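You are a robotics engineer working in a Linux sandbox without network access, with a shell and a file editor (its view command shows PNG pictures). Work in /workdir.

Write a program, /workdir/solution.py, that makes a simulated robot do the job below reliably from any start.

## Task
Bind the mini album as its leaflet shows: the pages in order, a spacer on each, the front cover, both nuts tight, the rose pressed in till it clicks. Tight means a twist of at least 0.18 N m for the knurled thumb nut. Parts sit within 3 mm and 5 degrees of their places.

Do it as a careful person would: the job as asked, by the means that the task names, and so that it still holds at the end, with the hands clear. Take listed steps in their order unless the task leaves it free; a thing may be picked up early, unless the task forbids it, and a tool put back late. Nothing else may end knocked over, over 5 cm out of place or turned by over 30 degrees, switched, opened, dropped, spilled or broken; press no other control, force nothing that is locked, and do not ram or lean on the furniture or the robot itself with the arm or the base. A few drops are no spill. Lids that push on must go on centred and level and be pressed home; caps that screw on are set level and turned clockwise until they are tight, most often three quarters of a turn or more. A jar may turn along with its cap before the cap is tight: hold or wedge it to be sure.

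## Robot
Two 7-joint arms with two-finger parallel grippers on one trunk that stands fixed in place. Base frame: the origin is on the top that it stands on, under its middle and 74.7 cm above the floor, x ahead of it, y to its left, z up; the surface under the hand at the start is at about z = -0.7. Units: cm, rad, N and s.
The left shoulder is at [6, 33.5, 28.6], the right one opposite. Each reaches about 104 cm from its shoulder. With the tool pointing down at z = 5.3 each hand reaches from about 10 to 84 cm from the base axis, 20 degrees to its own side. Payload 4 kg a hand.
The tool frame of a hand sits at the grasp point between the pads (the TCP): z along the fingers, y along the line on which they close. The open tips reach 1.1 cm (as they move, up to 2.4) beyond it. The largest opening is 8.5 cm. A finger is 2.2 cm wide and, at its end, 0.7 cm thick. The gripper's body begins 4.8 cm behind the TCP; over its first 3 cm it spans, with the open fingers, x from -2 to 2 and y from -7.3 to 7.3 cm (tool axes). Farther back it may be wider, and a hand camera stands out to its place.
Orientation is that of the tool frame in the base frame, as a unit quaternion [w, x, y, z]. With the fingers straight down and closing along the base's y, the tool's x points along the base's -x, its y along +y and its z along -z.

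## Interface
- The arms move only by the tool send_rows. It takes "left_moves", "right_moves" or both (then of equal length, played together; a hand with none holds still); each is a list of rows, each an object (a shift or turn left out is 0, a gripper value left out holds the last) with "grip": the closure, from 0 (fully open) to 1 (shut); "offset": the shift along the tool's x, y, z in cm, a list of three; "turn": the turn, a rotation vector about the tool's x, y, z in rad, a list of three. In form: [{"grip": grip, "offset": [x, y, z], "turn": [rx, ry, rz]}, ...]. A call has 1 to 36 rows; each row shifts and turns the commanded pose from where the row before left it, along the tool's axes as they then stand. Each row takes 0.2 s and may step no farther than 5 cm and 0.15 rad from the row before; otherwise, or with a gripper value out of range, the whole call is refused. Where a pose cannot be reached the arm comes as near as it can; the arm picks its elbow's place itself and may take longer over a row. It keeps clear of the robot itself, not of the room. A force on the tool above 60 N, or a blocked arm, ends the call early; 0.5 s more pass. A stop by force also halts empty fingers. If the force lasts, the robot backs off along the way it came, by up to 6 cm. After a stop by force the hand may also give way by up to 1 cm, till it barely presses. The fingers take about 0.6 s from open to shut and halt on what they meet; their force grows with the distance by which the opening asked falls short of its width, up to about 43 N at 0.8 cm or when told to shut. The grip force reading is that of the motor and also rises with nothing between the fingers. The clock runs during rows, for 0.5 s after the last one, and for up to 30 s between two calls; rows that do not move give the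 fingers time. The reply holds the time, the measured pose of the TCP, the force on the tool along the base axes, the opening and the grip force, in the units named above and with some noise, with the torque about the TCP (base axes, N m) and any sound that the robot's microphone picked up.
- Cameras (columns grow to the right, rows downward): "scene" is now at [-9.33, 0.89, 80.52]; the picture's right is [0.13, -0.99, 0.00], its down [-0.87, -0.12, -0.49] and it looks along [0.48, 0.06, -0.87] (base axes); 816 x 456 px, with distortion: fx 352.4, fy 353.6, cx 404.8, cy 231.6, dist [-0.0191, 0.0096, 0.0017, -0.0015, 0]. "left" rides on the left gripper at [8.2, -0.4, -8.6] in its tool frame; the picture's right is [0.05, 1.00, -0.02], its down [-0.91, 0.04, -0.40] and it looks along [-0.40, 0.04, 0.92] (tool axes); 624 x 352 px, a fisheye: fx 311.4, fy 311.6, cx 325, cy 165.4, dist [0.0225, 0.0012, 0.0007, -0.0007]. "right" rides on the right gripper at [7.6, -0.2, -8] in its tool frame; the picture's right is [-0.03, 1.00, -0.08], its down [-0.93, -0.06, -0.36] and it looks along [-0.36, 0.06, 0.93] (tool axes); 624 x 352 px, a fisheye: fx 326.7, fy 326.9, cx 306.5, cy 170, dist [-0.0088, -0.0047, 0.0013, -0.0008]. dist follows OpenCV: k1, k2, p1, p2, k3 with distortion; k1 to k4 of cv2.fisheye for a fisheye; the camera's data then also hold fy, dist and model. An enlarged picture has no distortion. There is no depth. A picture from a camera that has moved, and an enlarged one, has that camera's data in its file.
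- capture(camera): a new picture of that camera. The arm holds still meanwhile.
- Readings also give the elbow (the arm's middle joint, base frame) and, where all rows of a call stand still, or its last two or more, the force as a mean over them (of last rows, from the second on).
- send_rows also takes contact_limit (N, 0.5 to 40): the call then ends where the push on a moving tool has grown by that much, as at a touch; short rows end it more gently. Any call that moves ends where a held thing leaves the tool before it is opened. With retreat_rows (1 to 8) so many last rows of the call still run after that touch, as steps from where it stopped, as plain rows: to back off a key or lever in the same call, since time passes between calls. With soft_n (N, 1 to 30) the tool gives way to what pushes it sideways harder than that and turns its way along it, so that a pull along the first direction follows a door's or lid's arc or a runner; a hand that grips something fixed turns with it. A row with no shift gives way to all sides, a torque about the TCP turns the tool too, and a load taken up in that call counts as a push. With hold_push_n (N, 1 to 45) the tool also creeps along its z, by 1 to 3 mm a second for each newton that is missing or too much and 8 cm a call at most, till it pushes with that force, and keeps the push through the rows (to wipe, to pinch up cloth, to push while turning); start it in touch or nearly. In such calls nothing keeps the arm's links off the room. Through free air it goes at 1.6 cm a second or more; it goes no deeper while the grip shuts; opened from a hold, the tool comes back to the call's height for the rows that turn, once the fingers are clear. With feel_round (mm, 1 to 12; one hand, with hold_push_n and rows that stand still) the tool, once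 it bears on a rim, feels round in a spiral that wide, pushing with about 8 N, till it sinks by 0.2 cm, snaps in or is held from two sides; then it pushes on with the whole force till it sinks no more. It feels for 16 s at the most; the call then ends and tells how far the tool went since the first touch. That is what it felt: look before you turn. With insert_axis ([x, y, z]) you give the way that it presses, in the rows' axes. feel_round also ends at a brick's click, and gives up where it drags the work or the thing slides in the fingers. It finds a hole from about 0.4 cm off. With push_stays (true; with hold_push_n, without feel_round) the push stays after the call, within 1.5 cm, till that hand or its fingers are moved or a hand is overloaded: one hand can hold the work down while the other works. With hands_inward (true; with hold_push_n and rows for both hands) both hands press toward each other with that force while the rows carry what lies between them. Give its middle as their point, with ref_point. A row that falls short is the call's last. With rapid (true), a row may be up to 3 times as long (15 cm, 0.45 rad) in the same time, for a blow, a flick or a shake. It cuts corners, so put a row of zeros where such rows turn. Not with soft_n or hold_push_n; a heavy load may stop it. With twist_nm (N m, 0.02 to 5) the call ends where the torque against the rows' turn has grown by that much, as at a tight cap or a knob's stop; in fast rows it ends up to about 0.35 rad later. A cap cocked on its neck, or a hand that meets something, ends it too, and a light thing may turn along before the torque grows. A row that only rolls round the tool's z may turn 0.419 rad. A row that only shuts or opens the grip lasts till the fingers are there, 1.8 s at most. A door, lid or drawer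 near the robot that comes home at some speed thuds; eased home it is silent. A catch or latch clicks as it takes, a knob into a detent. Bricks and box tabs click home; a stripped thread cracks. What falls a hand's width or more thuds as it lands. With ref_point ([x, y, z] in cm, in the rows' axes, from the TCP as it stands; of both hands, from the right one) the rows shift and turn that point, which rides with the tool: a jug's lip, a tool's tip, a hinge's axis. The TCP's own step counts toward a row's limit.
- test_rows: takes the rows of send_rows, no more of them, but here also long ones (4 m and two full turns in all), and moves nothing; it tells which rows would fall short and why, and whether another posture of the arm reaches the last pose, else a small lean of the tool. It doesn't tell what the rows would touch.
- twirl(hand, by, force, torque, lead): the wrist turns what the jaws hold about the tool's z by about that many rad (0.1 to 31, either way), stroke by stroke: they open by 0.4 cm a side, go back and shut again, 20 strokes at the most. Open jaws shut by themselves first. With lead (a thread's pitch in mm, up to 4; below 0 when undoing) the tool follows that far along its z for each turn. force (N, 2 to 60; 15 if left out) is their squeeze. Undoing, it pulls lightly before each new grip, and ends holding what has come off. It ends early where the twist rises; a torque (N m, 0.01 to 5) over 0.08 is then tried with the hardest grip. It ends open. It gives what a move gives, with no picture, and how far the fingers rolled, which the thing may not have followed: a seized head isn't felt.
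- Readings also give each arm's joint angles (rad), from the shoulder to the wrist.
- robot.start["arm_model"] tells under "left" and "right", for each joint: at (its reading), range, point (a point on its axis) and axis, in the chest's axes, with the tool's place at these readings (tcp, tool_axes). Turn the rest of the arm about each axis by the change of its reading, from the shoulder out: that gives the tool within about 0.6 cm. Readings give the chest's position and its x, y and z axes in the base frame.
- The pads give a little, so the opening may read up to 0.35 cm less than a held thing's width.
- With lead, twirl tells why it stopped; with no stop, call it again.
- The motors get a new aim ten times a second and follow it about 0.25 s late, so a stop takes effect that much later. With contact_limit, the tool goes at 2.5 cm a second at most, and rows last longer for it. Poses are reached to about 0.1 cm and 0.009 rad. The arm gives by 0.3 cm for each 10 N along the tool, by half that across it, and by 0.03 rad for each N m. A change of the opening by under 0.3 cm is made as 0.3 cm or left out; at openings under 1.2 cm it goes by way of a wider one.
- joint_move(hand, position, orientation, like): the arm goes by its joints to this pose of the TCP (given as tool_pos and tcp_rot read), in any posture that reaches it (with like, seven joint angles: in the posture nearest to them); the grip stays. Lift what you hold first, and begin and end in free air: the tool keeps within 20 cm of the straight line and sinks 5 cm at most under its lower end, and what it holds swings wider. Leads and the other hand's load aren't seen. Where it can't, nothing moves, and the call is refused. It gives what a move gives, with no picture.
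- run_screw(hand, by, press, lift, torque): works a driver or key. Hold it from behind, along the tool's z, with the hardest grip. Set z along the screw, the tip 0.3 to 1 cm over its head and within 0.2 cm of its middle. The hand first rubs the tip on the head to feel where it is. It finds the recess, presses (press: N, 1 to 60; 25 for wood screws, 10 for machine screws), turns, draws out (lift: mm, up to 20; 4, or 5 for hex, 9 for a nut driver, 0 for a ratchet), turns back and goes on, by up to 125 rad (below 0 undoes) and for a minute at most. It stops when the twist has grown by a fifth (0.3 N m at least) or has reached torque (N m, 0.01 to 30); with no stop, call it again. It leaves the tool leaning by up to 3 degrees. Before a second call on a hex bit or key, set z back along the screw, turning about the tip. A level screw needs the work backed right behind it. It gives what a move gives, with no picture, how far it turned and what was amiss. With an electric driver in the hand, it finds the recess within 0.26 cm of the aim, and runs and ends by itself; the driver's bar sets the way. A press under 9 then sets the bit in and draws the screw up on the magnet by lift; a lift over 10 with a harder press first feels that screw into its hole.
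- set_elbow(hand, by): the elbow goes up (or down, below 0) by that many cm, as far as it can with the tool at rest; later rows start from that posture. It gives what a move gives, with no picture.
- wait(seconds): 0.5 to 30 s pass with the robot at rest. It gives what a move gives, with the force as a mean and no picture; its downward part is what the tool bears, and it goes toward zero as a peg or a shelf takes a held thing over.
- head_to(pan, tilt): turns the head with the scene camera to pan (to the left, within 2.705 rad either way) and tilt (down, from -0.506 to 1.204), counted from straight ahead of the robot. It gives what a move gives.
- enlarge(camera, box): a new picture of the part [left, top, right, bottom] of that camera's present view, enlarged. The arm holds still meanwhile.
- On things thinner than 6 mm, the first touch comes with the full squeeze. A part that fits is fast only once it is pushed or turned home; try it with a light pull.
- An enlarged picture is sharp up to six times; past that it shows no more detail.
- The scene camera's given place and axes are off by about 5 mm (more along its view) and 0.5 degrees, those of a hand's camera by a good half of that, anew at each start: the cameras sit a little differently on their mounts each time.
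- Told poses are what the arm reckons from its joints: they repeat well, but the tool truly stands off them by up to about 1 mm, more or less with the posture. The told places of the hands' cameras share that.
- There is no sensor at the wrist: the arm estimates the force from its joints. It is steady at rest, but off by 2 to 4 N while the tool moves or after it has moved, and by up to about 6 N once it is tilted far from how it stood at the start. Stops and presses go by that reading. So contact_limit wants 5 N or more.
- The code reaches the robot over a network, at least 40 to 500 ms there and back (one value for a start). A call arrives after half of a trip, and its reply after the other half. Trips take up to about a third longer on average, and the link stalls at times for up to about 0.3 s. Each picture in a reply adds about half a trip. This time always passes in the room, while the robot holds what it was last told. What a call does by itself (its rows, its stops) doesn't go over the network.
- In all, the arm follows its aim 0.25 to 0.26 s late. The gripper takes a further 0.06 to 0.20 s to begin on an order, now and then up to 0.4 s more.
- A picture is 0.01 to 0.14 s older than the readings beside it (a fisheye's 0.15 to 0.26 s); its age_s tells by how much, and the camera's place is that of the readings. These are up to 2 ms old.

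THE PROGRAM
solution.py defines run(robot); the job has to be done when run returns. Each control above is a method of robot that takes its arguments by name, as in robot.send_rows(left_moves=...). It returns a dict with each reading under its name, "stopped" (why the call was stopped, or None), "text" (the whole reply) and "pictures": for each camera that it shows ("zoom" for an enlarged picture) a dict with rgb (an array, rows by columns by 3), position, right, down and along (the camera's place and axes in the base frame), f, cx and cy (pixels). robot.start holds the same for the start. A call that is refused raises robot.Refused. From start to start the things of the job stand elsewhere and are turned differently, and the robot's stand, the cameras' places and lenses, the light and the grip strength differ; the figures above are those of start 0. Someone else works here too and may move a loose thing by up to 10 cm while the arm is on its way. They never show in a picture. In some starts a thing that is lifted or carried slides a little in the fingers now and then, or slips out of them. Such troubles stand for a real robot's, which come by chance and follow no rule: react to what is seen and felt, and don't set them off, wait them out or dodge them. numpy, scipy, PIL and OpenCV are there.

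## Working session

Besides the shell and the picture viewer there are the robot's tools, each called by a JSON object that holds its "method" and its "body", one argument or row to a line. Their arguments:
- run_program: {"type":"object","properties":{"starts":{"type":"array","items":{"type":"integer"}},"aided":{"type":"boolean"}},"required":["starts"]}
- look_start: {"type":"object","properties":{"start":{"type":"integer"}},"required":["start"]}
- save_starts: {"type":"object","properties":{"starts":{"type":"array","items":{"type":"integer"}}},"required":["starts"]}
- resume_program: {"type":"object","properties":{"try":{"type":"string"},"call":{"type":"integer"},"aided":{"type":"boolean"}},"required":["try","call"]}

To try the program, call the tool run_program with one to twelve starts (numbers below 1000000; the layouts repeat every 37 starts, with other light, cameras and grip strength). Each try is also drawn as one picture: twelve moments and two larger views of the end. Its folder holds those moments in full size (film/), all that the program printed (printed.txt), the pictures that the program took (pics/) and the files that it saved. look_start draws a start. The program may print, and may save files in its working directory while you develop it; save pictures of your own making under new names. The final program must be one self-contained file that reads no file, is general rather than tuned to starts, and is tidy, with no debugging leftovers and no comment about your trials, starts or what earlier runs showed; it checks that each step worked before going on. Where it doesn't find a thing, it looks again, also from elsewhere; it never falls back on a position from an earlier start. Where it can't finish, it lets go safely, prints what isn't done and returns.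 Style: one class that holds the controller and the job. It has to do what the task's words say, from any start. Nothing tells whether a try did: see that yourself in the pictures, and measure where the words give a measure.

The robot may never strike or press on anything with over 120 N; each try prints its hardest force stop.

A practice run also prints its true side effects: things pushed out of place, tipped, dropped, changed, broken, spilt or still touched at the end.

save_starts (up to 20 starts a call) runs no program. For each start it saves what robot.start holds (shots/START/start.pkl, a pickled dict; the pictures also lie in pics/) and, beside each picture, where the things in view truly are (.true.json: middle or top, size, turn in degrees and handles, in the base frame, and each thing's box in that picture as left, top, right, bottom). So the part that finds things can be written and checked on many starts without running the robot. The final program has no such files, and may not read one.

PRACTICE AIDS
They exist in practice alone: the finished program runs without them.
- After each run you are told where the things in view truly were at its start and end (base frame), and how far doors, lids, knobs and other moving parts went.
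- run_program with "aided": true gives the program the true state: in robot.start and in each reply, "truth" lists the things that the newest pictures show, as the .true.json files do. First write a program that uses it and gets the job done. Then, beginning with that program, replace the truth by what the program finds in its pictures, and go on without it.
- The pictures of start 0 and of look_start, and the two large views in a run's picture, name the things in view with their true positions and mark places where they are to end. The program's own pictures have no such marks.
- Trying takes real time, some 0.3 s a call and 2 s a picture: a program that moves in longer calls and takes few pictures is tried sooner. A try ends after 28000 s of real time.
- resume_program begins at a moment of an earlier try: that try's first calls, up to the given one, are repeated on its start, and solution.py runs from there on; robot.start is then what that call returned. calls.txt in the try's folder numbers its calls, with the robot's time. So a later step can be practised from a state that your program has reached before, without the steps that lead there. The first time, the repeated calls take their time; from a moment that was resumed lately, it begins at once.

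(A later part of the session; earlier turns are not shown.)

```bash
cd /workdir && cat src/c_*.py src/d_*.py
```

```text
# ---------------------------------------------------------------- pictures

def view_of(picture, correction=np.eye(4), white=np.ones(3)):
    """A picture with its camera's pose; 'correction' is the camera's true seat in its told one,
    'white' the tint in which it shows white paper."""
    pose = frame(picture["position"])
    pose[:3, :3] = np.array([picture["right"], picture["down"], picture["along"]]).T
    return SimpleNamespace(rgb=picture["rgb"].astype(np.float32), told=pose, pose=pose @ correction,
                           focal=np.array([picture["f"], picture.get("fy", picture["f"])]),
                           centre=np.array([picture["cx"], picture["cy"]]),
                           model=picture.get("model"), dist=picture.get("dist"), white=white, hidden=None)


def project(view, points):
    x, y, z = np.moveaxis(apply(inverse(view.pose), points), -1, 0)
    if view.model == "fisheye":
        radius = np.hypot(x, y) + 1e-9
        angle = np.arctan2(radius, z)
        gain = angle * np.polyval([*view.dist[::-1], 1], angle ** 2) / radius
        u, v = x * gain, y * gain
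    else:
        u, v = x / np.maximum(z, 0.1), y / np.maximum(z, 0.1)
    if view.model == "radial":
        k1, k2, p1, p2, k3 = view.dist
        r2 = np.minimum(u * u + v * v, 4)
        gain = np.polyval([k3, k2, k1, 1], r2)
        u, v = (u * gain + 2 * p1 * u * v + p2 * (r2 + 2 * u * u),
                v * gain + 2 * p2 * u * v + p1 * (r2 + 2 * v * v))
    return np.stack([u, v], -1) * view.focal + view.centre


def in_picture(view, pixels):
    return ((pixels > 2) & (pixels < np.array(view.rgb.shape[1::-1]) - 3)).all(-1)


def sample(image, pixels):
    """The colours at a two-dimensional array of pixel places."""
    pixels = np.clip(pixels, -1e4, 1e4).astype(np.float32)
    return cv2.remap(image, pixels, None, cv2.INTER_LINEAR, borderMode=cv2.BORDER_REPLICATE)


def flattened(view, plane, half, cell):
    """The xy plane of a pose as seen square on; rows run along its x, columns along its y."""
    counts = np.ceil(np.broadcast_to(half, 2) / cell).astype(int)
    grid = np.mgrid[-counts[0]:counts[0] + 1, -counts[1]:counts[1] + 1, :1][..., 0] * cell
    pixels_a_cell = cell * view.focal[0] / apart(view.pose, plane)
    smooth = cv2.GaussianBlur(view.rgb, (0, 0), max(0.5, 0.4 * pixels_a_cell))
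    return sample(smooth, project(view, apply(plane, np.moveaxis(grid, 0, -1))))


def find_edges(view, pose, edges, span):
    """Looks across each drawn edge, 'span' cm either way, for the picture's own edge.

    Gives its pixel, the direction across it, and its strength (0 where there is none)."""
    points = apply(pose, edges[:, :3])
    pixels = project(view, points)
    along = project(view, apply(pose, edges[:, :3] + 0.01 * edges[:, 3:6])) - pixels
    across = along[:, ::-1] * [1, -1] / (length(along)[:, None] + 1e-12)
    reach = max(2.5, span * view.focal[0] / np.median(length(points - view.pose[:3, 3])))
    offsets = np.arange(-np.ceil(reach) - 1.5, np.ceil(reach) + 1.6, 0.5)
    profiles = sample(cv2.GaussianBlur(view.rgb, (0, 0), 0.8),
                      pixels[:, None] + offsets[:, None] * across[:, None])
    slopes = (profiles[:, 2:] - profiles[:, :-2]) / (profiles.mean((1, 2), keepdims=True) + 30)
    offsets = offsets[1:-1]
    strength = length(slopes) * (slopes.sum(2) * edges[:, 6:] >= 0)
    before, here, after = strength[:, :-2], strength[:, 1:-1], strength[:, 2:]
    peaks = (here >= before) & (here > after) & (here > 0.025)
    best = np.argmax(peaks * np.sqrt(here) * np.exp(-(offsets[1:-1] / reach) ** 2), 1)
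    before, here, after, peak = (a[np.arange(len(best)), best] for a in (before, here, after, peaks))
    offset = offsets[best + 1] + peak * 0.25 * (after - before) / (np.abs(2 * here - before - after) + 1e-9)
    return pixels + offset[:, None] * across, across, here * peak * in_picture(view, pixels)


# ---------------------------------------------------------------- drawings of the parts
# An edge point is a row of: its place, the edge's direction, and on which side the surface is
# brighter when seen from above (1: to the left, -1: to the right, 0: either).

def line(start, end, bright=0, step=0.3):
    start, end = np.array(start, float), np.array(end, float)
    count = max(2, int(length(end - start) / step + 0.43))
    points = start + (np.arange(count)[:, None] + 0.5) / count * (end - start)
    return np.hstack([points, np.tile([*(end - start) / length(end - start), bright], (count, 1))])


def ring(middle, radius, count, bright=0):
    angles = np.linspace(0, 2 * np.pi, count, endpoint=False)
    outward = np.stack([np.cos(angles), np.sin(angles), 0 * angles], 1)
    return np.hstack([middle + radius * outward, np.cross([0, 0, 1], outward), np.full((count, 1), bright)])


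def oblong(x0, x1, y0, y1, z, bright=0, corner=0.1):
    return np.vstack([line((x0 + corner, y0, z), (x1 - corner, y0, z), bright),
                      line((x1, y0 + corner, z), (x1, y1 - corner, z), bright),
                      line((x1 - corner, y1, z), (x0 + corner, y1, z), bright),
                      line((x0, y1 - corner, z), (x0, y0 + corner, z), bright)])


def facing(edges, eye):
    """Which points of an outline lie on a wall that is turned towards the eye."""
    return (np.cross(edges[:, 3:6], [0, 0, 1]) * (eye - edges[:, :3])).sum(1) > 0


def flanks(middle, radius, z0, z1, eye, step):
    """The two upright outlines of a standing cylinder."""
    towards = eye[:2] - middle[:2]
    half = np.arccos(radius / max(length(towards), radius))
    angles = np.arctan2(towards[1], towards[0]) + np.array([half, -half])
    feet = middle[:2] + radius * np.stack([np.cos(angles), np.sin(angles)], 1)
    return np.vstack([line((*foot, z0), (*foot, z1), step=step) for foot in feet])


def not_behind(edges, middle, radius, top, eye):
    """The edge points that a standing cylinder doesn't hide."""
    rays = eye - edges[:, :3]
    shares = np.clip((top - edges[:, 2]) / rays[:, 2], 0, 1)
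    nearest = ((middle[:2] - edges[:, :2]) * rays[:, :2]).sum(1) / (length(rays[:, :2]) ** 2 + 1e-9)
    passing = edges[:, :2] + np.clip(nearest, 0, shares)[:, None] * rays[:, :2]
    return edges[length(passing - middle[:2]) > radius]


# The drawings have their origin on the part's top face, midway between the holes; x runs along
# the spine and y from the fore edge to the spine. One measured scale applies to all of them.
HOLES = np.array([[-3.234, 0, 0], [3.234, 0, 0]])
POST_HEIGHT = 6.32
PITCH = 0.08
NUT_RISE = 0.55         # how far above its seat a nut meets the thread
ORNAMENT = np.array([-0.28, -5.55, 0])
BEZEL = np.array([-0.74, -6.48, 0])
BEZEL_HEIGHT = 0.82


def draw_card(half_spine, fore_edge, back_edge, eye):
    outline = oblong(-half_spine, half_spine, fore_edge, back_edge, 0)
    holes = np.vstack([ring(hole, 0.345, 16) for hole in HOLES])
    return np.vstack([outline[~facing(outline, eye)], holes[facing(holes, eye)]])


def draw_page(eye):
    printed = [oblong(2.636, 4.176, -10.779, -2.218, 0, 1, 0.35), oblong(-4.009, 2.161, -10.777, -6.479, 0, 1),
               *(ring((-3.424, -2.651 - 0.832 * i, 0), 0.235, 8, 1) for i in range(4))]
    return not_behind(np.vstack([draw_card(4.885, -11.456, 1.101, eye), *printed]), ORNAMENT, 1.8, 0.8, eye)


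def draw_cover(eye):
    border = [oblong(-4.46, 4.445, -10.955, -2.035, 0, 1, 0.4), oblong(-4.38, 4.365, -10.875, -2.115, 0, -1, 0.4)]
    rims = [ring(BEZEL + (0, 0, BEZEL_HEIGHT), radius, 30) for radius in (1.523, 1.847)]
    return np.vstack([draw_card(5.162, -11.715, 1.369, eye), *border, *rims])


def draw_spacer(eye):
    return np.vstack([oblong(-4.887, 4.887, -1.011, 1.011, 0), *(ring(hole, 0.347, 16, -1) for hole in HOLES)])


def draw_nut(eye):
    face, far, bore, bright = (0, -0.8, 0, -1) if eye[2] > -0.4 else (-0.8, 0, -1.11, 1)
    rim = ring((0, 0, far), 1.24, 32)
    return np.vstack([ring((0, 0, face), 1.2, 48), ring((0, 0, bore), 0.308, 24, bright), rim[facing(rim, eye)]])


def draw_rose(eye):
    foot, petals = ring((0, 0, -1.38), 1.48, 60), ring((0, 0, 0), 1.43, 60)
    return np.vstack([foot[facing(foot, eye)], petals[~facing(petals, eye)],
                      flanks(np.zeros(2), 1.48, -1.38, -0.15, eye, 0.15)])


def draw_posts(eye):
    return np.vstack([edges for hole in HOLES
                      for edges in (ring(hole + (0, 0, POST_HEIGHT), 0.185, 16, 1),
                                    flanks(hole, 0.275, POST_HEIGHT - 1.1, POST_HEIGHT - 0.25, eye, 0.1))])


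def draw_back(eye):
    dots = [ring((-3.164 + 1.251 * row, -10.453 + 1.251 * (column + row % 2 / 2), 0), 0.302, 8, -1)
            for row in range(6) for column in range(8 - row % 2)]
    paper = np.vstack([oblong(-4.64, 4.64, -11.214, -1.198, 0, 1), *dots])
    for hole in HOLES:
        paper = not_behind(paper, hole, 0.4, POST_HEIGHT, eye)
    return np.vstack([paper, draw_posts(eye), oblong(-5.162, 5.162, -11.715, 1.369, 0)])


def part_kind(draw, middle, half, thickness=0.0, grip=(0, 0, 0), width=0.0, symmetry=1, swatches=(), tipped=False):
    """'half' spans its top face about 'middle'; the fingertips go to 'grip', where it is 'width'
    wide; 'symmetry' is how many turns look alike (0: all); its colour shows at 'swatches'."""
    return SimpleNamespace(draw=draw, middle=np.array(middle, float), half=np.array(half), thickness=thickness,
                           grip=np.array(grip, float), width=width, symmetry=symmetry, holes=HOLES * bool(symmetry),
                           swatches=np.array([(*swatch, 0)[:3] for swatch in swatches]), tipped=tipped,
                           card=min(half) > 4, round=max(half) < 2)


def tipped_kinds(kind, wall, crown):
    """The kinds of a round part that lies upside down and on its side. Its wall is 'wall' high,
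    and 'crown' stands out above its top face."""
    def lying_at(pose, grip_x, symmetry, swatches):
        def draw(eye):
            edges = kind.draw(apply(inverse(pose), eye))
            return np.hstack([apply(pose, edges[:, :3]), edges[:, 3:6] @ pose[:3, :3].T, edges[:, 6:]])

        return part_kind(draw, (0, 0, 0), kind.half, kind.thickness, (grip_x, 0, 0.12 - kind.thickness), kind.width,
                         symmetry, apply(pose, swatches[:, :3]), True)

    radius = kind.width / 2
    on_top = ring((0, 0, -wall / 2), radius, 30)
    return (lying_at(frame((0, 0, crown - kind.thickness), (0, np.pi, 0)), 0, 0, ring((0, 0, -wall), 0.9, 10)),
            lying_at(frame((-wall / 2, 0, radius - kind.thickness), (0, -np.pi / 2, 0)), -0.45, 1,
                     on_top[on_top[:, 0] > 0.75 * radius]))


SPINE_STRIP = [(x, y) for x in np.linspace(-2.2, 2.2, 5) for y in (0.3, -0.5, -1.3)]
PAGE = part_kind(draw_page, (0, -5.18, 0), (4.89, 6.28), 0.2, ORNAMENT + (0, 0, 0.13), 3.1, 1, SPINE_STRIP)
COVER = part_kind(draw_cover, (0, -5.18, 0), (5.16, 6.54), 0.32, BEZEL + (0, 0, 0.13), 3.7, 1, SPINE_STRIP)
SPACER = part_kind(draw_spacer, (0, 0, 0), (4.89, 1.01), 0.8, (0, 0, -0.64), 2.02, 2,
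                   [(x, y) for x in (-4.2, -2.2, -1.6, 1.6, 2.2, 4.2) for y in (-0.4, 0.4)])
NUT = part_kind(draw_nut, (0, 0, 0), (1.24, 1.24), 1.11, (0, 0, -0.8), 2.4, 0, ring((0, 0, 0), 0.75, 10))
ROSE = part_kind(draw_rose, (0, 0, 0), (1.48, 1.48), 1.38, (0, 0, -0.55), 2.96, 0, ring((0, 0, 0), 0.9, 10))
BACK = part_kind(draw_back, (0, -5.18, 0), (5.16, 6.54), 0.3, swatches=SPINE_STRIP[::3] + SPINE_STRIP[1::3])
POSTS = part_kind(draw_posts, (0, 0, POST_HEIGHT), (3.6, 0.4))

# Each thing's kind and its tint in white light.
THINGS = {"red page": (PAGE, (1, 0.28, 0.34)), "orange page": (PAGE, (1, 0.56, 0.3)),
          "green page": (PAGE, (0.62, 1, 0.48)), "blue page": (PAGE, (0.32, 0.58, 1)),
          "purple page": (PAGE, (0.72, 0.46, 1)), "front cover": (COVER, (0.42, 0.95, 0.97)),
          "back cover": (BACK, (0.42, 0.95, 0.97)), "spacer": (SPACER, (1, 0.82, 0.62)),
          "nut": (NUT, (1, 0.74, 0.3)), "rose": (ROSE, (1, 0.55, 0.74))}
PAGES = [name for name, (kind, _) in THINGS.items() if kind is PAGE]
FACES = [("nut", "upturned nut", "nut on its side"), ("rose", "upturned rose", "rose on its side")]
for (upright, *tipped), measures in zip(FACES, [(0.8, 0), (1.38, 0.4)]):
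    THINGS.update((name, (kind, THINGS[upright][1])) for name, kind in zip(tipped, tipped_kinds(THINGS[upright][0], *measures)))


def grasps(kind, scale):
    """Ways to hold a part, the best first: a measure of its drawbacks, the tool's pose on the part, and the
    tool's pose on the place where it lets go. Between the two, a tipped part makes a quarter turn."""
    def pose(side, lean, shift=0):
        corner = (shift + np.clip(1.6 * lean, -0.7, 0.7), 0, FINGER_HALF_WIDTH * abs(np.sin(lean)))
        return hand_pose(scale * kind.grip + apply(yawed(side), corner), side, lean)

    all_round = np.arange(8) * np.pi / 4
    if kind.tipped and kind.symmetry:
        choices = [(drawback, pose(np.pi * (lean < 0), lean), pose(0, 1.0 if lean < 0 else -0.57))
                   for lean, drawback in ((1.0, 0), (-0.57, 0), (0.75, 4), (-0.3, 4), (-0.05, 30))]
    elif kind.tipped:
        choices = [(drawback, pose(side, lean), pose(0, 0.43 - lean))
                   for side, (lean, drawback) in product(all_round, ((1.0, 0), (-0.57, 25)))]
    else:
        sides = {1: [(np.pi / 2, 0), (0, 8), (np.pi, 8)], 2: [(0, 0), (np.pi, 0)],
                 0: [(side, 0) for side in all_round]}[kind.symmetry]
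        shifts = (0, 2.2, -2.2) if kind is SPACER else (0,)
        choices = [(drawback + 4 * abs(shift) + 60 * abs(lean), *[pose(side, lean, shift)] * 2)
                   for (side, drawback), shift, lean in product(sides, shifts, np.arange(-4, 5) * 0.15)]
    return sorted(choices, key=lambda choice: choice[0])
```

```bash
cd /workdir && cat src/e_*.py
```

```text
# ---------------------------------------------------------------- finding parts

SURE = 0.74             # the share of a drawing that has to show in a picture
LIKELY = 0.55           # the share that is enough where the part is known to be
SPANS = (0.3, 0.2, 0.1, 0.05)

Sighting = namedtuple("Sighting", "pose share name", defaults=[None])


def drawn_edges(view, kind, pose, scale):
    edges = kind.draw(apply(inverse(pose), view.pose[:3, 3]) / scale)
    edges[:, :3] *= scale
    return edges


def tinted_like(name, colours):
    """Which colours are near that thing's tint, and nearer than to grey or to others of its kind."""
    kind, tint = THINGS[name]
    rivals = [other for other_kind, other in THINGS.values() if other_kind is kind] + [(1, 1, 1)]
    tints = colours / (colours.max(-1, keepdims=True) + 1e-6)
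    return length(tints - tint) <= np.minimum(0.35, length(tints[..., None, :] - rivals).min(-1))


def has_colour(view, name, pose, scale):
    kind = THINGS[name][0]
    pixels = project(view, apply(pose, scale * kind.swatches))
    colours = sample(view.rgb, pixels[None])[0]
    glaring = (colours[:, :2].min(1) > 225) & (name in ("nut", "spacer"))
    return np.mean((tinted_like(name, colours / view.white) | glaring) & in_picture(view, pixels)) > 0.45


def match(view, kind, guess, scale, reach, swing):
    """Poses in the guess's plane, within 'reach' and 'swing' of it, at which the drawing lies
    on edges of the picture; the likeliest first."""
    cell = 0.08 if kind.round else 0.14
    plane = guess @ frame(scale * kind.middle)
    margin = scale * length(kind.half) + 1
    flat = np.log(flattened(view, plane, np.add(reach, margin), cell) + 30)
    slopes = cv2.Sobel(flat, -1, 0, 1, scale=1 / 8) + 1j * cv2.Sobel(flat, -1, 1, 0, scale=1 / 8)
    field = (slopes ** 2).sum(2) / ((np.abs(slopes) ** 2).sum(2) + 0.08 ** 2)
    field = cv2.GaussianBlur(np.dstack([field.real, field.imag]), (0, 0), 1.0)
    size = int(margin / cell)
    step = 0.3 / length(kind.half)
    swing = min(swing, np.pi / kind.symmetry) if kind.symmetry else 0
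    eye = apply(inverse(plane), view.pose[:3, 3])
    best = best_yaw = -1
    for yaw in step * np.arange(-round(swing / step), round(swing / step) + 1):
        local = yawed(yaw) @ frame(-scale * kind.middle)
        edges = drawn_edges(view, kind, plane @ local, scale)
        ends = apply(local, np.stack([edges[:, :3], edges[:, :3] + 0.01 * edges[:, 3:6]]))
        ends = eye[:2] + (ends[..., :2] - eye[:2]) * eye[2] / (eye[2] - ends[..., 2:])
        double = 2 * np.arctan2(*(ends[1] - ends[0]).T[::-1])
        cells = np.clip(np.round(ends[0] / cell).astype(int), -size, size) + size
        stencil = np.zeros((2 * size + 1, 2 * size + 1, 2), np.float32)
        np.add.at(stencil, tuple(cells.T), -np.stack([np.cos(double), np.sin(double)], 1) / len(edges))
        score = cv2.matchTemplate(field, stencil, cv2.TM_CCORR)
        best_yaw = np.where(score > best, yaw, best_yaw)
        best = np.maximum(score, best)
    peaks = np.argwhere((best == cv2.dilate(best, np.ones((11, 11)))) & (best > 0.15))
    for peak in sorted(peaks, key=lambda place: -best[tuple(place)]):
        shift = (peak - (np.array(best.shape) - 1) / 2) * cell
        yield plane @ frame((*shift, 0), (0, 0, best_yaw[tuple(peak)])) @ frame(-scale * kind.middle)


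def fit(view, kind, pose, scale, play, spans=SPANS):
    """Moves the drawing onto the picture's edges. 'play' is how far it may be off: sideways, in
    height, in tilt and in yaw."""
    weights = 1 / np.array(play)[[0, 0, 1, 2, 2, 3]]
    middle = scale * kind.middle

    def moved(change):
        return pose @ frame(middle + change[:3], change[3:]) @ frame(-middle)

    def misses(change):
        return ((project(view, apply(moved(change), edges[:, :3])) - pixels) * across).sum(1)

    def cost(change):
        ratio = misses(change) * (strength > 0) / slack
        return np.concatenate([np.sign(ratio) * np.sqrt(np.log1p(ratio ** 2)), weights * change])

    change = np.zeros(6)
    for span in spans:
        edges = drawn_edges(view, kind, moved(change), scale)
        if view.hidden:
            edges = edges[~view.hidden(apply(moved(change), edges[:, :3]))]
        if len(edges) < 12:
            return Sighting(pose, 0.0)
        pixels, across, strength = find_edges(view, moved(change), edges, span)
        slack = max(0.6, 0.3 * span * view.focal[0] / apart(view.pose, pose @ frame(middle)))
        change = least_squares(cost, change, method="lm", max_nfev=150).x
    return Sighting(moved(change), np.mean((strength > 0) & (np.abs(misses(change)) < 1.5 * slack)))


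def distinct(sightings):
    """The first one of the sightings at each place."""
    kept = []
    for seen in sightings:
        if all(apart(seen.pose, other.pose) > 1.8 for other in kept):
            kept.append(seen)
    return kept


def find(view, name, guess, scale, reach, swing, play, most=1, needed=SURE):
    """The things of that name that the picture shows near the guess; the surest first."""
    kind = THINGS[name][0]
    likely = (pose for pose in match(view, kind, guess, scale, reach, swing) if has_colour(view, name, pose, scale))
    fits = [fit(view, kind, pose, scale, play) for pose in islice(likely, 2 * most + 1)]
    if kind.card and all(seen.share < 0.85 for seen in fits):
        fits += [fit(view, kind, seen.pose, scale, play, (0.8, 0.6, 0.4, *SPANS)) for seen in fits]
    fits.sort(key=lambda seen: -seen.share)
    return distinct(seen._replace(name=name) for seen in fits if seen.share >= needed)[:most]


def find_on_any_face(view, name, guess, scale, reach, swing, play, most):
    """Like find, but also gives those that lie on another face than the name says."""
    names = next((names for names in FACES if name in names), [name])
    found = [seen for other in names
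             for seen in find(view, other, guess, scale, reach, swing if other == name else np.pi, play, most)]
    return distinct(sorted(found, key=lambda seen: 0.06 * (seen.name != name) - seen.share))


def behind_fingers(view, tool, opening):
    """A test of which points the gripper hides from its own camera."""
    eye = apply(inverse(tool), view.pose[:3, 3])

    def hidden(points):
        points = apply(inverse(tool), points)
        covered = np.zeros(len(points), bool)
        for x in (-1.25, 0, 1.25):
            share = (eye[0] - x) / np.maximum(eye[0] - points[:, 0], 1e-3)
            _, y, z = (eye + share[:, None] * (points - eye)).T
            up, out = FINGERTIP - z, np.abs(y) - opening / 2
            covered |= (share < 1.02) & (up > -0.1) & (out > -0.1) & (out < 1.1 + 0.2 * up ** 2)
        return covered | ~in_picture(view, project(view, apply(tool, points)))

    return hidden


def paper_white(view, album, scale):
    paper = flattened(view, album @ frame((0, -6.2 * scale, 0)), 3.5, 0.1)
    return np.percentile(paper.reshape(-1, 3), 70, axis=0)


def calibration(sightings, scale):
    """From each hand's views of the back cover and its pose in each: how the hand's camera truly
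    sits, where the album is for that hand, and the album's scale."""
    marks = np.array([(x, y, 0) for x in (-4.6, 4.6) for y in (-11.2, -6, -1.2)] + [(0, 0, POST_HEIGHT)])
    seen = [[project(view, apply(pose, scale * marks)) for view, pose in sightings[hand]] for hand in HANDS]

    def unpacked(values):
        rows = dict(zip(HANDS, values[1:].reshape(2, 4, 3)))
        return ({hand: frame(*rows[hand][:2]) for hand in HANDS},
                {hand: sightings[hand][0][1] @ frame(*rows[hand][2:]) for hand in HANDS}, scale + values[0])

    def misses(values):
        corrections, albums, new_scale = unpacked(values)
        errors = [0.02 * values[1:].reshape(2, 4, 3)[:, 0].ravel()]
        for hand, pixels in zip(HANDS, seen):
            for (view, _), wanted in zip(sightings[hand], pixels):
                pose = view.pose @ inverse(view.told @ corrections[hand]) @ albums[hand]
                errors.append((project(view, apply(pose, new_scale * marks)) - wanted).ravel() * 20 / view.focal[0])
        return np.concatenate(errors)

    return unpacked(least_squares(misses, np.zeros(25), loss="soft_l1", f_scale=0.05).x)


def page_order(view, sheet):
    """The pages in the order in which a leaflet in that plane adds them; None if it shows no such steps.

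    The leaflet draws each page in full colour in the step that adds it, and pale from then on."""
    cell = 0.15
    flat = flattened(view, sheet, (12, 28), cell)
    colours = (flat + 1) / (cv2.blur(cv2.dilate(flat, np.ones((31, 31))), (31, 31)) + 1)
    tints = colours / colours.max(-1, keepdims=True)
    places = {}
    for name in PAGES:
        likeness = (1 - tints.min(-1)) ** 2 * np.exp(-(length(tints - THINGS[name][1]) / 0.3) ** 2)
        likeness = cv2.GaussianBlur(likeness * tinted_like(name, colours), (0, 0), 1.2 / cell)
        if likeness.max() < 0.02:
            return None
        places[name] = cell * np.array(np.unravel_index(likeness.argmax(), likeness.shape))
    if min(length(a - b) for a, b in combinations(places.values(), 2)) < 5:
        return None
    top = max(up for up, _ in places.values())
    return sorted(PAGES, key=lambda name: (round((top - places[name][0]) / 8.5), -places[name][1]))
```

```bash
cd /workdir && head -c 29000 src/f_*.py
```

```text
# ---------------------------------------------------------------- the job

PARKED = (0.2, 0, 0, 1.25, 0, 1.7)      # the first six joints of an arm that is out of the way
CLEAR_HEIGHT = 9.0                      # fingertips this far above the back cover carry a part over the posts
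LEAFLET_FOOT, LEAFLET_LEAN, LEAFLET_TOP = 17.0, 0.32, 29.0
SIDE_WALLS, BACK_WALL = 57.5, 38.0
STROKE = 5.0                            # how far the hand turns a nut with one grip
TIGHT = 0.28                            # the twist that a nut has to withstand: 0.18 N m and a margin
FIRM = 48.0                             # the hardest push on the rose
HOVER = 0.35                            # from this far above, a part is lowered onto the posts or into the bezel
HANGING = 0.27                          # a part that is seen this far above its seat may have caught on a post
NUDGES = 0.04 * np.array([(0, 0), (0, 0), (1, 0), (-1, 0), (0, 1), (0, -1)])
ATTEMPTS = 8


class Trouble(Exception):
    """A step didn't work out."""


class AlbumBinder:
    def __init__(self, robot):
        self.robot = robot
        self.now = dict(robot.start)
        chest = frame(self.now["chest position"])
        chest[:3, :3] = np.array(self.now["chest axes"]).T
        self.chains = {hand: arm_chain(self.now["arm_model"][hand], chest) for hand in HANDS}
        self.lenses = {camera: view_of(picture) for camera, picture in self.now["pictures"].items()}
        self.mounts = {hand: inverse(self.tool(hand)) @ self.lenses[hand].told for hand in HANDS}
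        self.corrections = {camera: np.eye(4) for camera in self.lenses}
        self.whites = {camera: np.ones(3) for camera in self.lenses}
        self.hand = None        # the hand at work; the other one is parked
        self.aim = None         # its commanded pose
        self.load = None        # what it holds
        self.bench = frame()    # the middle of the back cover
        self.albums = {}        # the back cover's pose as each hand reckons it
        self.scale = 1.035
        self.laid = []          # the names and seats of the parts that are in the album
        self.last_seen = None   # where the part of the present step last was
        self.attempted = []     # the hands and poses with which it has been reached for
        self.offered = False    # whether it has been brought to its seat
        self.clicked = False    # whether it has been heard to click

    # ------------------------------------------------------------ readings and pictures

    def call(self, control, **arguments):
        try:
            reply = getattr(self.robot, control)(**arguments)
        except self.robot.Refused as refusal:
            raise Trouble(f"{control} was refused: {refusal}") from refusal
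        self.now.update(reply)
        self.clicked |= bool(re.search("heard:.*(snap|click)", reply["text"]))
        return reply

    def tool(self, hand=None):
        hand = hand or self.hand
        turn = Rotation.from_quat(np.roll(self.now[f"{hand}_tcp_rot"], -1)).as_rotvec()
        return frame(self.now[f"{hand}_tool_pos"], turn)

    def joints(self, hand=None):
        return np.array(self.now[f"{hand or self.hand}_joint angles"])

    def opening(self):
        return self.now[f"{self.hand}_width"]

    def seat_pose(self, seat, hand=None):
        return self.albums[hand or self.hand or HANDS[1]] @ frame(self.scale * np.array(seat))

    def look(self, camera, plane, half):
        """An enlarged picture of the patch that spans 'half' about a pose."""
        lens = self.lenses[camera]
        if camera in HANDS:
            self.call("wait", seconds=0.5)
            lens.pose = self.tool(camera) @ self.mounts[camera]
        half = np.broadcast_to(half, 2)
        pixels = project(lens, apply(plane, [(*(half * signs), 0) for signs in product((-1, 0, 1), repeat=2)]))
        size = np.array(lens.rgb.shape[1::-1])
        low = np.clip(pixels.min(0), 0, size - 40)
        box = [int(value) for value in (*low, *np.clip(pixels.max(0), low + 40, size))]
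        picture = self.call("enlarge", camera=camera, box=box)["pictures"]["zoom"]
        view = view_of(picture, self.corrections[camera], self.whites[camera])
        if camera in HANDS:
            view.hidden = behind_fingers(view, self.tool(), self.opening())
        return view

    def turn_head(self, point):
        x, y, z = point - self.lenses["scene"].pose[:3, 3]
        self.call("head_to", pan=float(np.arctan2(y, x)), tilt=float(min(1.2, np.arctan2(-z, np.hypot(x, y)))))
        self.lenses["scene"] = view_of(self.call("capture", camera="scene")["pictures"]["scene"])

    # ------------------------------------------------------------ moving

    def clearance(self, hand):
        """A measure of how far that arm's balls are from the room and the rest of the robot."""
        other = self.chains[other_hand(hand)]
        fixed = [*TRUNK_BALLS, *np.column_stack([forward(other, [*PARKED, 0])[1][0], BALL_RADII]),
                 *((*chain.points[1, :2], z, 6.5) for chain in self.chains.values() for z in (4, 12, 20, 29))]
        fixed += [(*apply(album, self.scale * (hole + (0, 0, POST_HEIGHT))), 0)
                  for hole in HOLES for album in self.albums.values()]
        fixed, to_bench = np.array(fixed), inverse(self.bench)

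        def gaps(balls):
            x, y, z = np.moveaxis(apply(to_bench, balls), -1, 0)
            leaflets = np.maximum((LEAFLET_FOOT - x) * np.cos(LEAFLET_LEAN) + z * np.sin(LEAFLET_LEAN), z - LEAFLET_TOP)
            robot = (cdist(balls.reshape(-1, 3), fixed[:, :3]) - fixed[:, 3]).min(1).reshape(x.shape)
            return np.min([SIDE_WALLS - np.abs(y), BACK_WALL - x, z - 1, leaflets, robot], 0) - BALL_RADII

        return gaps

    def cleared(self, pose):
        """The tool's pose raised, if need be, till it can pass over everything on the bench."""
        return raised(pose, max(0, self.bench[2, 3] + CLEAR_HEIGHT - apply(pose, (0, 0, FINGERTIP))[2]))

    def postures(self, hand, poses):
        """For each pose, two postures from which the tool can come down on it, and their strain."""
        chain, gaps = self.chains[hand], self.clearance(hand)
        seeds = [seed for pose in poses for seed in first_guesses(chain, pose)]
        low, low_strain = solve_postures(chain, np.repeat(poses, 2, 0), seeds, gaps)
        high, strain = solve_postures(chain, np.repeat([self.cleared(pose) for pose in poses], 2, 0), low, gaps, 8)
        return high.reshape(-1, 2, 7), (low_strain + strain).reshape(-1, 2) / 2

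    def route(self, start, goal, depth=3):
        """Postures by which the arm gets from one to another, touching nothing and keeping its height."""
        chain, gaps = self.chains[self.hand], self.clearance(self.hand)
        path = np.linspace(start, goal, 21)
        tools, balls = forward(chain, path)
        tips = tools[:, :3, 3] + FINGERTIP * tools[:, :3, 2]
        room = gaps(balls).min(1)
        ends = tips[[0, -1], 2]
        free = room.min() > min(2, room[0] - 0.4, room[-1] - 0.4)
        high = tips[:, 2].min() > min(*ends, self.bench[2, 3] + CLEAR_HEIGHT) - 0.6
        if free and high and (depth == 0 or tips[:, 2].max() < ends.max() + 3):
            return [goal]
        if depth == 0:
            return None
        straight = frame((tips[0] + tips[-1]) / 2 - tips[10]) @ tools[10]
        detours = sorted(product((0, 6, -6, 12, -12), (0, 6, -6), (0, 5, 12)), key=length)
        vias, strain = solve_postures(chain, [frame(detour) @ straight for detour in detours],
                                      [path[10]] * len(detours), gaps, 15)
        cost = strain + length(detours)
        for via in vias[[i for i in np.argsort(cost)[:3] if np.isfinite(cost[i])]]:
            first = self.route(start, via, depth - 1)
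            second = first and self.route(via, goal, depth - 1)
            if second:
                return first + second
        return [goal] if free and high else None

    def swing(self, joints, pose=None):
        pose = forward(self.chains[self.hand], joints)[0][0] if pose is None else pose
        reply = self.call("joint_move", hand=self.hand, position=pose[:3, 3].tolist(), like=list(map(float, joints)),
                          orientation=np.roll(Rotation.from_matrix(pose[:3, :3]).as_quat(), 1).tolist())
        self.arrived(reply, pose)
        if reply["stopped"]:
            raise Trouble(f"the {self.hand} arm was stopped: {reply['stopped']}")

    def arrived(self, reply, pose):
        self.aim = self.tool() if reply["stopped"] else pose
        if self.load and self.opening() < self.load.width - 0.6:
            name, self.load, self.last_seen = self.load.name, None, self.tool()[:3, 3]
            raise Trouble(f"the {name} has slipped out of the fingers")

    def travel(self, hand, joints, pose=None):
        if hand != self.hand:
            self.park()
            self.hand = hand
        route = self.route(self.joints(), np.array(joints))
        if not route:
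            raise Trouble(f"the {hand} arm has no free way")
        for via in route[:-1]:
            self.swing(via)
        self.swing(joints, pose)

    def park(self):
        if self.hand:
            self.travel(self.hand, [*PARKED, np.clip(self.joints()[6], -2.5, 2.5)])
            self.hand = None

    def go_over(self, poses, hands=HANDS):
        """Brings a hand over the pose that is easiest to reach, and gives that pose."""
        choices = []
        for hand in hands:
            joints, strain = self.postures(hand, poses)
            cost = strain + 2 * np.abs(joints - self.joints(hand)).max(-1)
            best = np.unravel_index(cost.argmin(), cost.shape)
            choices.append((cost[best], hand, joints[best], poses[best[0]]))
        cost, hand, joints, pose = min(choices, key=lambda choice: choice[0])
        if not np.isfinite(cost):
            raise Trouble("a place is out of reach")
        self.travel(hand, joints, self.cleared(pose))
        return pose

    def reach_over(self, point, sides, hand=None):
        """Brings a hand, if it can the one at work, over a point of the album; gives the tool's pose on that point."""
        hand = hand or self.hand or HANDS[1]
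        for hand in (hand, other_hand(hand)):
            poses = [self.seat_pose(point, hand) @ hand_pose((0, 0, 0), side) for side in sides]
            if np.isfinite(self.postures(hand, poses)[1]).any():
                break
        return self.go_over(poses, [hand])

    def play(self, rows, **options):
        return self.call("send_rows", **{f"{self.hand}_moves": rows}, **options)

    def slide(self, pose, step=2.0, **options):
        """Moves the tool in a straight line; tells whether it went all the way."""
        turn = turn_of(inverse(self.aim) @ pose)
        count = int(np.clip(np.ceil(max(apart(self.aim, pose) / step, length(turn) / 0.1)), 1, 36))
        shift = (pose - self.aim)[:3, 3] / count
        shifts = [shift @ (self.aim @ frame(turn=turn * i / count))[:3, :3] for i in range(count)]
        reply = self.play(rows_of(shifts, [turn / count] * count), **options)
        self.arrived(reply, pose)
        return not reply["stopped"]

    def roll(self, opening, angle):
        """Sets the fingers and turns the tool about its axis, following the thread; gives how far it turned."""
        count = int(abs(angle) / 0.41) + 1
        shift, turn = np.array([0, 0, angle * PITCH / (2 * np.pi)]), np.array([0, 0, angle])
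        reply = self.play([grip_row(opening), *rows_of([shift / count] * count, [turn / count] * count)])
        if reply["stopped"]:
            angle = angle / 2 + yaw_of(inverse(self.aim @ yawed(angle / 2)) @ self.tool())
        self.arrived(reply, self.aim @ frame(shift, turn))
        return angle

    def lower(self, depth, limit=7):
        """Lowers the tool by that much or till it bears on something; gives by how much it fell short."""
        goal = raised(self.aim, -depth)
        for attempt in range(5):
            height = self.aim[2, 3]
            if self.slide(goal, min(0.4, 0.1 + apart(self.aim, goal) / 12), contact_limit=limit):
                break
            if attempt and self.aim[2, 3] > height - 0.1 or self.aim[2, 3] < goal[2, 3] + 0.15:
                break
        return self.aim[2, 3] - goal[2, 3]

    def push(self, force):
        """Presses down harder and harder, till it clicks or that force is reached, and eases off again."""
        for _ in range(12):
            if not self.slide(raised(self.aim, -0.2)) or self.clicked or self.now[f"{self.hand}_ft_force"][2] > force:
                break
        self.slide(self.tool(), 0.5)

    def open_to(self, opening):
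        self.play([grip_row(opening)])

    # ------------------------------------------------------------ getting to know the bench

    def find_album(self):
        for self.hand in HANDS:
            self.swing([*PARKED, np.clip(self.joints()[6], -2.5, 2.5)])
        self.hand = None
        for x, y in product((33, 50), (0, 25, -25)):
            patch = frame((x, y, 0.5))
            self.turn_head(patch[:3, 3])
            view = self.look("scene", patch, (17, 27))
            guess = patch @ frame(-BACK.middle)
            for album, *_ in find(view, "back cover", guess, self.scale, (13, 22), 0.6, (2, 3, 0.003, 0.1)):
                eye = view.pose[:3, 3]
                ratio = (eye[2] - patch[2, 3]) / (eye[2] - album[2, 3])
                self.whites["scene"] = paper_white(view, album, self.scale)
                self.scale *= ratio
                album = frame(eye + ratio * (album[:3, 3] - eye), (0, 0, yaw_of(album)))
                self.albums = dict.fromkeys(HANDS, album)
                self.bench = album @ frame(self.scale * BACK.middle)
                return
        raise Trouble("the back cover isn't to be seen")

    def read_leaflet(self):
        for side in (24, -24, 12, 36, 0):
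            foot = self.bench @ frame((LEAFLET_FOOT + 1.3, side, -1), (0, LEAFLET_LEAN - np.pi / 2, 0))
            sheet = foot @ frame((20, 0, 0))
            self.turn_head(sheet[:3, 3])
            order = page_order(self.look("scene", sheet, (12, 28)), sheet)
            if order:
                self.turn_head(self.bench[:3, 3])
                return order
        raise Trouble("the leaflet can't be read")

    def calibrate(self):
        """Looks at the back cover's dotted paper from all round with each hand."""
        stations = [(-1.2, 0, 0, 0, 10), (0, 0, 2, 6, 12), (0, 0, -3, -6, 12), (0, 0, -5, 3, 18),
                    (0, 0, 4, -3, 18), (0, 0.3, 0, 0, 9.5), (0, -0.25, 0, 0, 10), (1.2, 0, 0, 0, 10)]
        sightings = {hand: [] for hand in HANDS}
        for hand in HANDS:
            towards = self.bench[:3, 3] - self.chains[hand].points[1]
            side = np.arctan2(towards[1], towards[0]) + 1.3
            for turn, lean, x, y, z in stations:
                tips = self.bench[:3, 3] + apply(yawed(side + turn), (x - z * np.tan(lean), y, z))
                try:
                    self.go_over([hand_pose(tips, side + turn, lean)], [hand])
                except Trouble:
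                    continue
                view = self.look(hand, self.bench, 9.5)
                found = find(view, "back cover", self.albums[hand], self.scale, 3, 0.05, (1, 1, 0.03, 0.05))
                sightings[hand] += [(view, seen.pose) for seen in found]
            if len(sightings[hand]) < 5:
                raise Trouble(f"the {hand} hand's camera doesn't make out the back cover")
            self.whites[hand] = np.mean([paper_white(view, pose, self.scale) for view, pose in sightings[hand]], 0)
        corrections, self.albums, self.scale = calibration(sightings, self.scale)
        self.corrections.update(corrections)
        self.albums = {hand: frame(album[:3, 3], (0, 0, yaw_of(album))) for hand, album in self.albums.items()}
        self.bench = self.seat_pose(BACK.middle)

    def survey(self):
        """Finds the album and sets the cameras right; gives the order of the pages."""
        self.park()
        self.find_album()
        order = self.read_leaflet()
        self.calibrate()
        return order

    # ------------------------------------------------------------ fetching a part

    def lying(self, kind, x, y):
        """The pose of a part that lies at that place of the bench."""
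        height = kind.thickness - BACK.thickness + (0.7 if kind.card else 0)
        return self.bench @ frame((x, y, self.scale * height)) @ frame(-self.scale * kind.middle)

    def search(self, name):
        """Yields lists of such things as they seem to lie about: as the head sees them, then the hands."""
        kind = THINGS[name][0]
        most, play = (1, (1, 1, 0.05, 0.1)) if kind.card else (5, (1, 1, 0.01, 0.1))
        areas = (30, -30, 0) if kind is PAGE else (0, 30, -30) if kind is ROSE else (-30, 0, 30)
        for y in areas:
            self.park()
            view = self.look("scene", self.bench @ frame((-2, y, 0)), (22, 26))
            yield find_on_any_face(view, name, self.lying(kind, -2, y), self.scale, (21, 24), np.pi, play, most)
        spots = list(product((-10, 6), (-44, -22, 0, 22, 44)))
        first = (-10, areas[0])
        if self.last_seen is not None:
            first = np.minimum(apply(inverse(self.bench), self.last_seen)[:2], (8, np.inf))
            spots.append(first)
        for x, y in sorted(spots, key=lambda spot: length(np.subtract(spot, first))):
            middle = apply(self.bench, (x, y, 0))
            try:
                self.go_over([hand_pose(middle, side, lean) @ frame((0, 0, -20))
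                              for side in np.arange(8) * np.pi / 4 for lean in (0, -0.3)])
            except Trouble:
                continue
            self.open_to(FULL_OPENING)
            view = self.look(self.hand, frame(middle), 17)
            yield find_on_any_face(view, name, self.lying(kind, x, y), self.scale, 15, np.pi, play, most)

    def plan_grasp(self, sightings, seat):
        """The easiest way to take one of these things and set it on its seat, or to turn it over; or None."""
        name, poses = sightings[0].name, [seen.pose for seen in sightings]
        kind = THINGS[name][0]
        count = 8 if kind.tipped else 4 if kind is NUT else max(1, kind.symmetry)
        turns = np.arange(count) * 2 * np.pi / count
        ways = np.array([apart(pose, self.bench) for pose in poses])
        best = SimpleNamespace(cost=np.inf)
        for (drawback, grasp, parting), hand in product(grasps(kind, self.scale), HANDS):
            if drawback > best.cost:
                break
            place = poses[0] if kind.tipped else self.seat_pose(seat, hand)
            goals = [place @ yawed(turn) @ parting for turn in turns]
            joints, strain = self.postures(hand, [pose @ grasp for pose in poses] + goals)
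            picks, places = np.split(joints.reshape(-1, 7), [2 * len(poses)])
            pick_cost, place_cost = np.split(strain.ravel(), [2 * len(poses)])
            pick_cost += np.repeat([self.misgiving(hand, pose @ grasp) for pose in poses], 2)
            pick_cost += np.repeat(0.5 * (ways - ways.min()), 2) + np.abs(picks - self.joints(hand)).max(1)
            cost = drawback + pick_cost[:, None] + place_cost + 2 * np.abs(picks[:, None] - places).max(2)
            i, j = np.unravel_index(cost.argmin(), cost.shape)
            if cost[i, j] < best.cost:
                best = SimpleNamespace(cost=cost[i, j], name=name, hand=hand, grasp=grasp, pose=poses[i // 2],
                                       joints=picks[i], turn=turns[j // 2], goal=goals[j // 2])
        return best if np.isfinite(best.cost) else None

    def misgiving(self, hand, tool):
        """A cost for a grasp that is like those that have come to nothing in this step."""
        return sum(3 * (hand == hand_before) + 4 * (tool[:3, 1] @ before[:3, 1]) ** 4
                   for hand_before, before in self.attempted if apart(tool, before) < 1.8)

    def look_at(self, name, guess, swing, play, needed=LIKELY):
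        """The thing of that name if the hand's camera sees it at about that pose, else None."""
        kind = THINGS[name][0]
        view = self.look(self.hand, guess @ frame(self.scale * kind.middle), self.scale * kind.half + 1)
        return next(iter(find(view, name, guess, self.scale, 1, swing, play, 1, needed)), None)

    def look_around(self, name, guess):
        """The thing of that name, on any face, that the hand's camera sees nearest to the guess, or None."""
        kind = THINGS[name][0]
        view = self.look(self.hand, guess @ frame(self.scale * kind.middle), self.scale * kind.half + 3)
        play = (1, 1, 0.005 if kind.round else 0.05, 0.1)
        found = find_on_any_face(view, name, guess, self.scale, 3, np.pi if kind.round else 0.2, play, 2 - kind.card)
        return min(found, key=lambda seen: apart(seen.pose, guess), default=None)

    def whereabouts(self, name, ruled_out):
        """Sightings of such things away from the places ruled out: the upright ones, else one that isn't."""
        for found in self.search(name):
            found = [seen for seen in found if not over_any(seen.pose, ruled_out)]
            if found:
                return [seen for seen in found if seen.name == name] or found[:1]
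        raise Trouble(f"no {name} is to be seen within reach")

    def approach(self, name, seat, seen):
        """Brings a hand over a thing of that name that isn't yet in the album; gives the plan of the grasp."""
        in_album = [self.seat_pose(place) for other, place in self.laid if other == name]
        mistaken = []
        for _ in range(10):
            sightings = [seen] if seen else self.whereabouts(name, in_album + mistaken)
            plan, seen = self.plan_grasp(sightings, seat), None
            if plan is None:
                mistaken += [sighting.pose for sighting in sightings]
                continue
            self.attempted.append((plan.hand, plan.pose @ plan.grasp))
            self.travel(plan.hand, plan.joints, self.cleared(plan.pose @ plan.grasp))
            self.open_to(FULL_OPENING)
            seen = self.look_around(plan.name, plan.pose)
            if not seen or over_any(seen.pose, in_album):
                mistaken.append(plan.pose)
                seen = None
            elif seen.name == plan.name and apart(seen.pose, plan.pose) < 2 and seen.pose[:3, 0] @ plan.pose[:3, 0] > 0.9:
                plan.pose = seen.pose
                return plan
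        raise Trouble(f"the {name} isn't where it was seen")

    def pick_up(self, plan):
        name, kind = plan.name, THINGS[plan.name][0]
        width = self.scale * kind.width
        self.last_seen = apply(plan.pose, self.scale * kind.middle)
        self.open_to(width + (1.4 if kind.card else 0.8))
        self.slide(raised(plan.pose @ plan.grasp, 2))
        play = (0.5, 0.1, 0.005 if kind.round else 0.05, 0.1 if kind.symmetry else 0.001)
        seen = self.look_at(name, plan.pose, 0.1, play)
        if not seen:
            raise Trouble(f"the {name} is no longer where it was")
        pose = levelled(seen.pose, self.scale * kind.grip) if tilt_of(seen.pose) < 0.03 else seen.pose
        self.slide(raised(pose @ plan.grasp, 1.2))
        short = self.lower(1.2, 6)
        if short > 0.25:
            raise Trouble(f"the fingers met something above the {name}")
        if short > 0:
            self.slide(raised(self.aim, 0.1))
        self.open_to(0)
        if abs(self.opening() - width) > (1.2 if kind is PAGE else 0.5):
            raise Trouble(f"the fingers didn't get the {name}")
        self.load = SimpleNamespace(name=name, kind=kind, width=self.opening(), hold=inverse(self.tool()) @ pose,
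                                    home=self.aim, turn=plan.turn)
        self.slide(self.cleared(self.aim), 1.0)

    def put_down(self, tool):
        self.go_over([tool], [self.hand])
        self.lower((self.aim - tool)[2, 3] + 0.05, 6)
        self.release()

    def fetch(self, name, seat, seen=None):
        """Picks up a thing of that name; one that lies on another face is first turned over, a quarter at a time."""
        for _ in range(6):
            plan = self.approach(name, seat, seen)
            self.pick_up(plan)
            if plan.name == name:
                return
            self.put_down(plan.goal)
            self.open_to(FULL_OPENING)
            seen = self.look_around(name, plan.pose)
        raise Trouble(f"the {name} doesn't come to lie the right way up")

    # ------------------------------------------------------------ putting a part in

    def look_at_load(self):
        """Takes note of how the load sits in the fingers; gives the share of its drawing that shows."""
        load = self.load
        play = (0.3, 0.15, 0.08, 0.1) if load.kind.symmetry else (0.3, 0.02, 0.01, 0.001)
        seen = self.look_at(load.name, self.tool() @ load.hold, 0.4, play)
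        if not seen:
            return 0.0
        load.hold = inverse(self.tool()) @ seen.pose
        return seen.share

    def line_up(self, goal):
        """Brings the load just above a pose; gives the share of its drawing that shows there."""
        self.slide(raised(goal, 1.2) @ inverse(self.load.hold), 1.0)
        share = self.look_at_load()
        if not share:
            raise Trouble(f"the {self.load.name} doesn't sit in the fingers as it should")
        self.slide(raised(goal, HOVER) @ inverse(self.load.hold))
        return share

    def carry_beside(self, goal):
        """Brings the load above and a little beyond its goal, so that the camera sees both."""
        over = raised(goal, 1.5) @ inverse(self.load.hold)
        camera = over[:3, 0] * (1, 1, 0) / length(over[:2, 0])
        aside = -3 * camera - bool(self.load.kind.symmetry) * 3 * abs(camera @ self.bench[:3, 0]) * self.bench[:3, 1]
        self.go_over([frame(aside) @ over], [self.hand])
        self.offered = True
        self.look_at_load()

    def shift_album(self, off):
        """Takes note that the album stands that far off its known pose."""
        shift = frame((*off[:2, 3], 0), (0, 0, yaw_of(off)))
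        self.albums = {hand: album @ shift for hand, album in self.albums.items()}

    def find_posts(self, seat, half):
        """Looks where exactly the posts about a seat stand."""
        album, play = self.albums[self.hand], (0.1, 0.02, 0.001, 0.005)
        for reach in (0, 1):
            view = self.look(self.hand, self.seat_pose((*seat[:2], POST_HEIGHT - 0.5)), np.add(half, reach))
            shifts = product(np.linspace(-reach, reach, 8 * reach + 1), repeat=2)
            fits = [fit(view, POSTS, album @ frame((x, y, 0)), self.scale, play, (0.15, 0.1, 0.05)) for x, y in shifts]
            posts = max(fits, key=lambda seen: seen.share)
            if posts.share > LIKELY:
                return self.shift_album(inverse(album) @ posts.pose)

    def thread(self, seat):
        """Brings the load over the posts and lowers it along them; where it catches or bends, it is
        lifted off again and set over by a hair."""
        load = self.load
        tips = (*seat[:2], POST_HEIGHT + load.kind.thickness)
        self.carry_beside(self.seat_pose(tips) @ yawed(load.turn))
        self.find_posts(seat, (4.3, 1.2) if load.kind.symmetry else 3)
        for nudge in NUDGES:
            goal = self.seat_pose(tips) @ frame((*nudge, 0), (0, 0, load.turn))
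            share = self.line_up(goal)
            self.lower(HOVER + 0.7)
            unbent = self.look_at_load() > 0.87 * share
            height = apply(self.tool() @ load.hold, self.scale * load.kind.holes)[:, 2].max()
            if unbent and height < goal[2, 3] - 0.25:
                if self.lower(max(0, height - self.seat_pose(seat)[2, 3]) + 0.02, 8) < 0.3:
                    return
        raise Trouble(f"the {load.name} doesn't go onto the posts")

    def release(self):
        width, self.load = self.load.width, None
        self.open_to(width + 1.0)
        self.slide(self.cleared(raised(self.aim, 4)))

    def inspect(self, name, seat, needed=LIKELY):
        """How far the thing of that name is off its seat, as a pose; None if it isn't there."""
        kind = THINGS[name][0]
        play = (0.5, 0.5, 0.1, 0.1) if kind.symmetry else (0.2, 0.5, 0.005, 0.001)
        above = (*(seat + kind.grip)[:2], CLEAR_HEIGHT)
        there = self.hand and length((self.aim - self.seat_pose(above))[:2, 3]) < 2
        for sides in [[]] * bool(there) + [[np.pi / 2], [0, np.pi], [np.pi / 4, -np.pi / 4]]:
            try:
                if sides:
                    self.reach_over(above, sides)
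            except Trouble:
                continue
            self.open_to(FULL_OPENING)
            seen = self.look_at(name, self.seat_pose(seat), 0.1, play, needed)
            if seen and length((seen.pose - self.seat_pose(seat))[:2, 3]) < 0.8:
                return inverse(self.seat_pose(seat)) @ seen.pose
        return None

    def p
```

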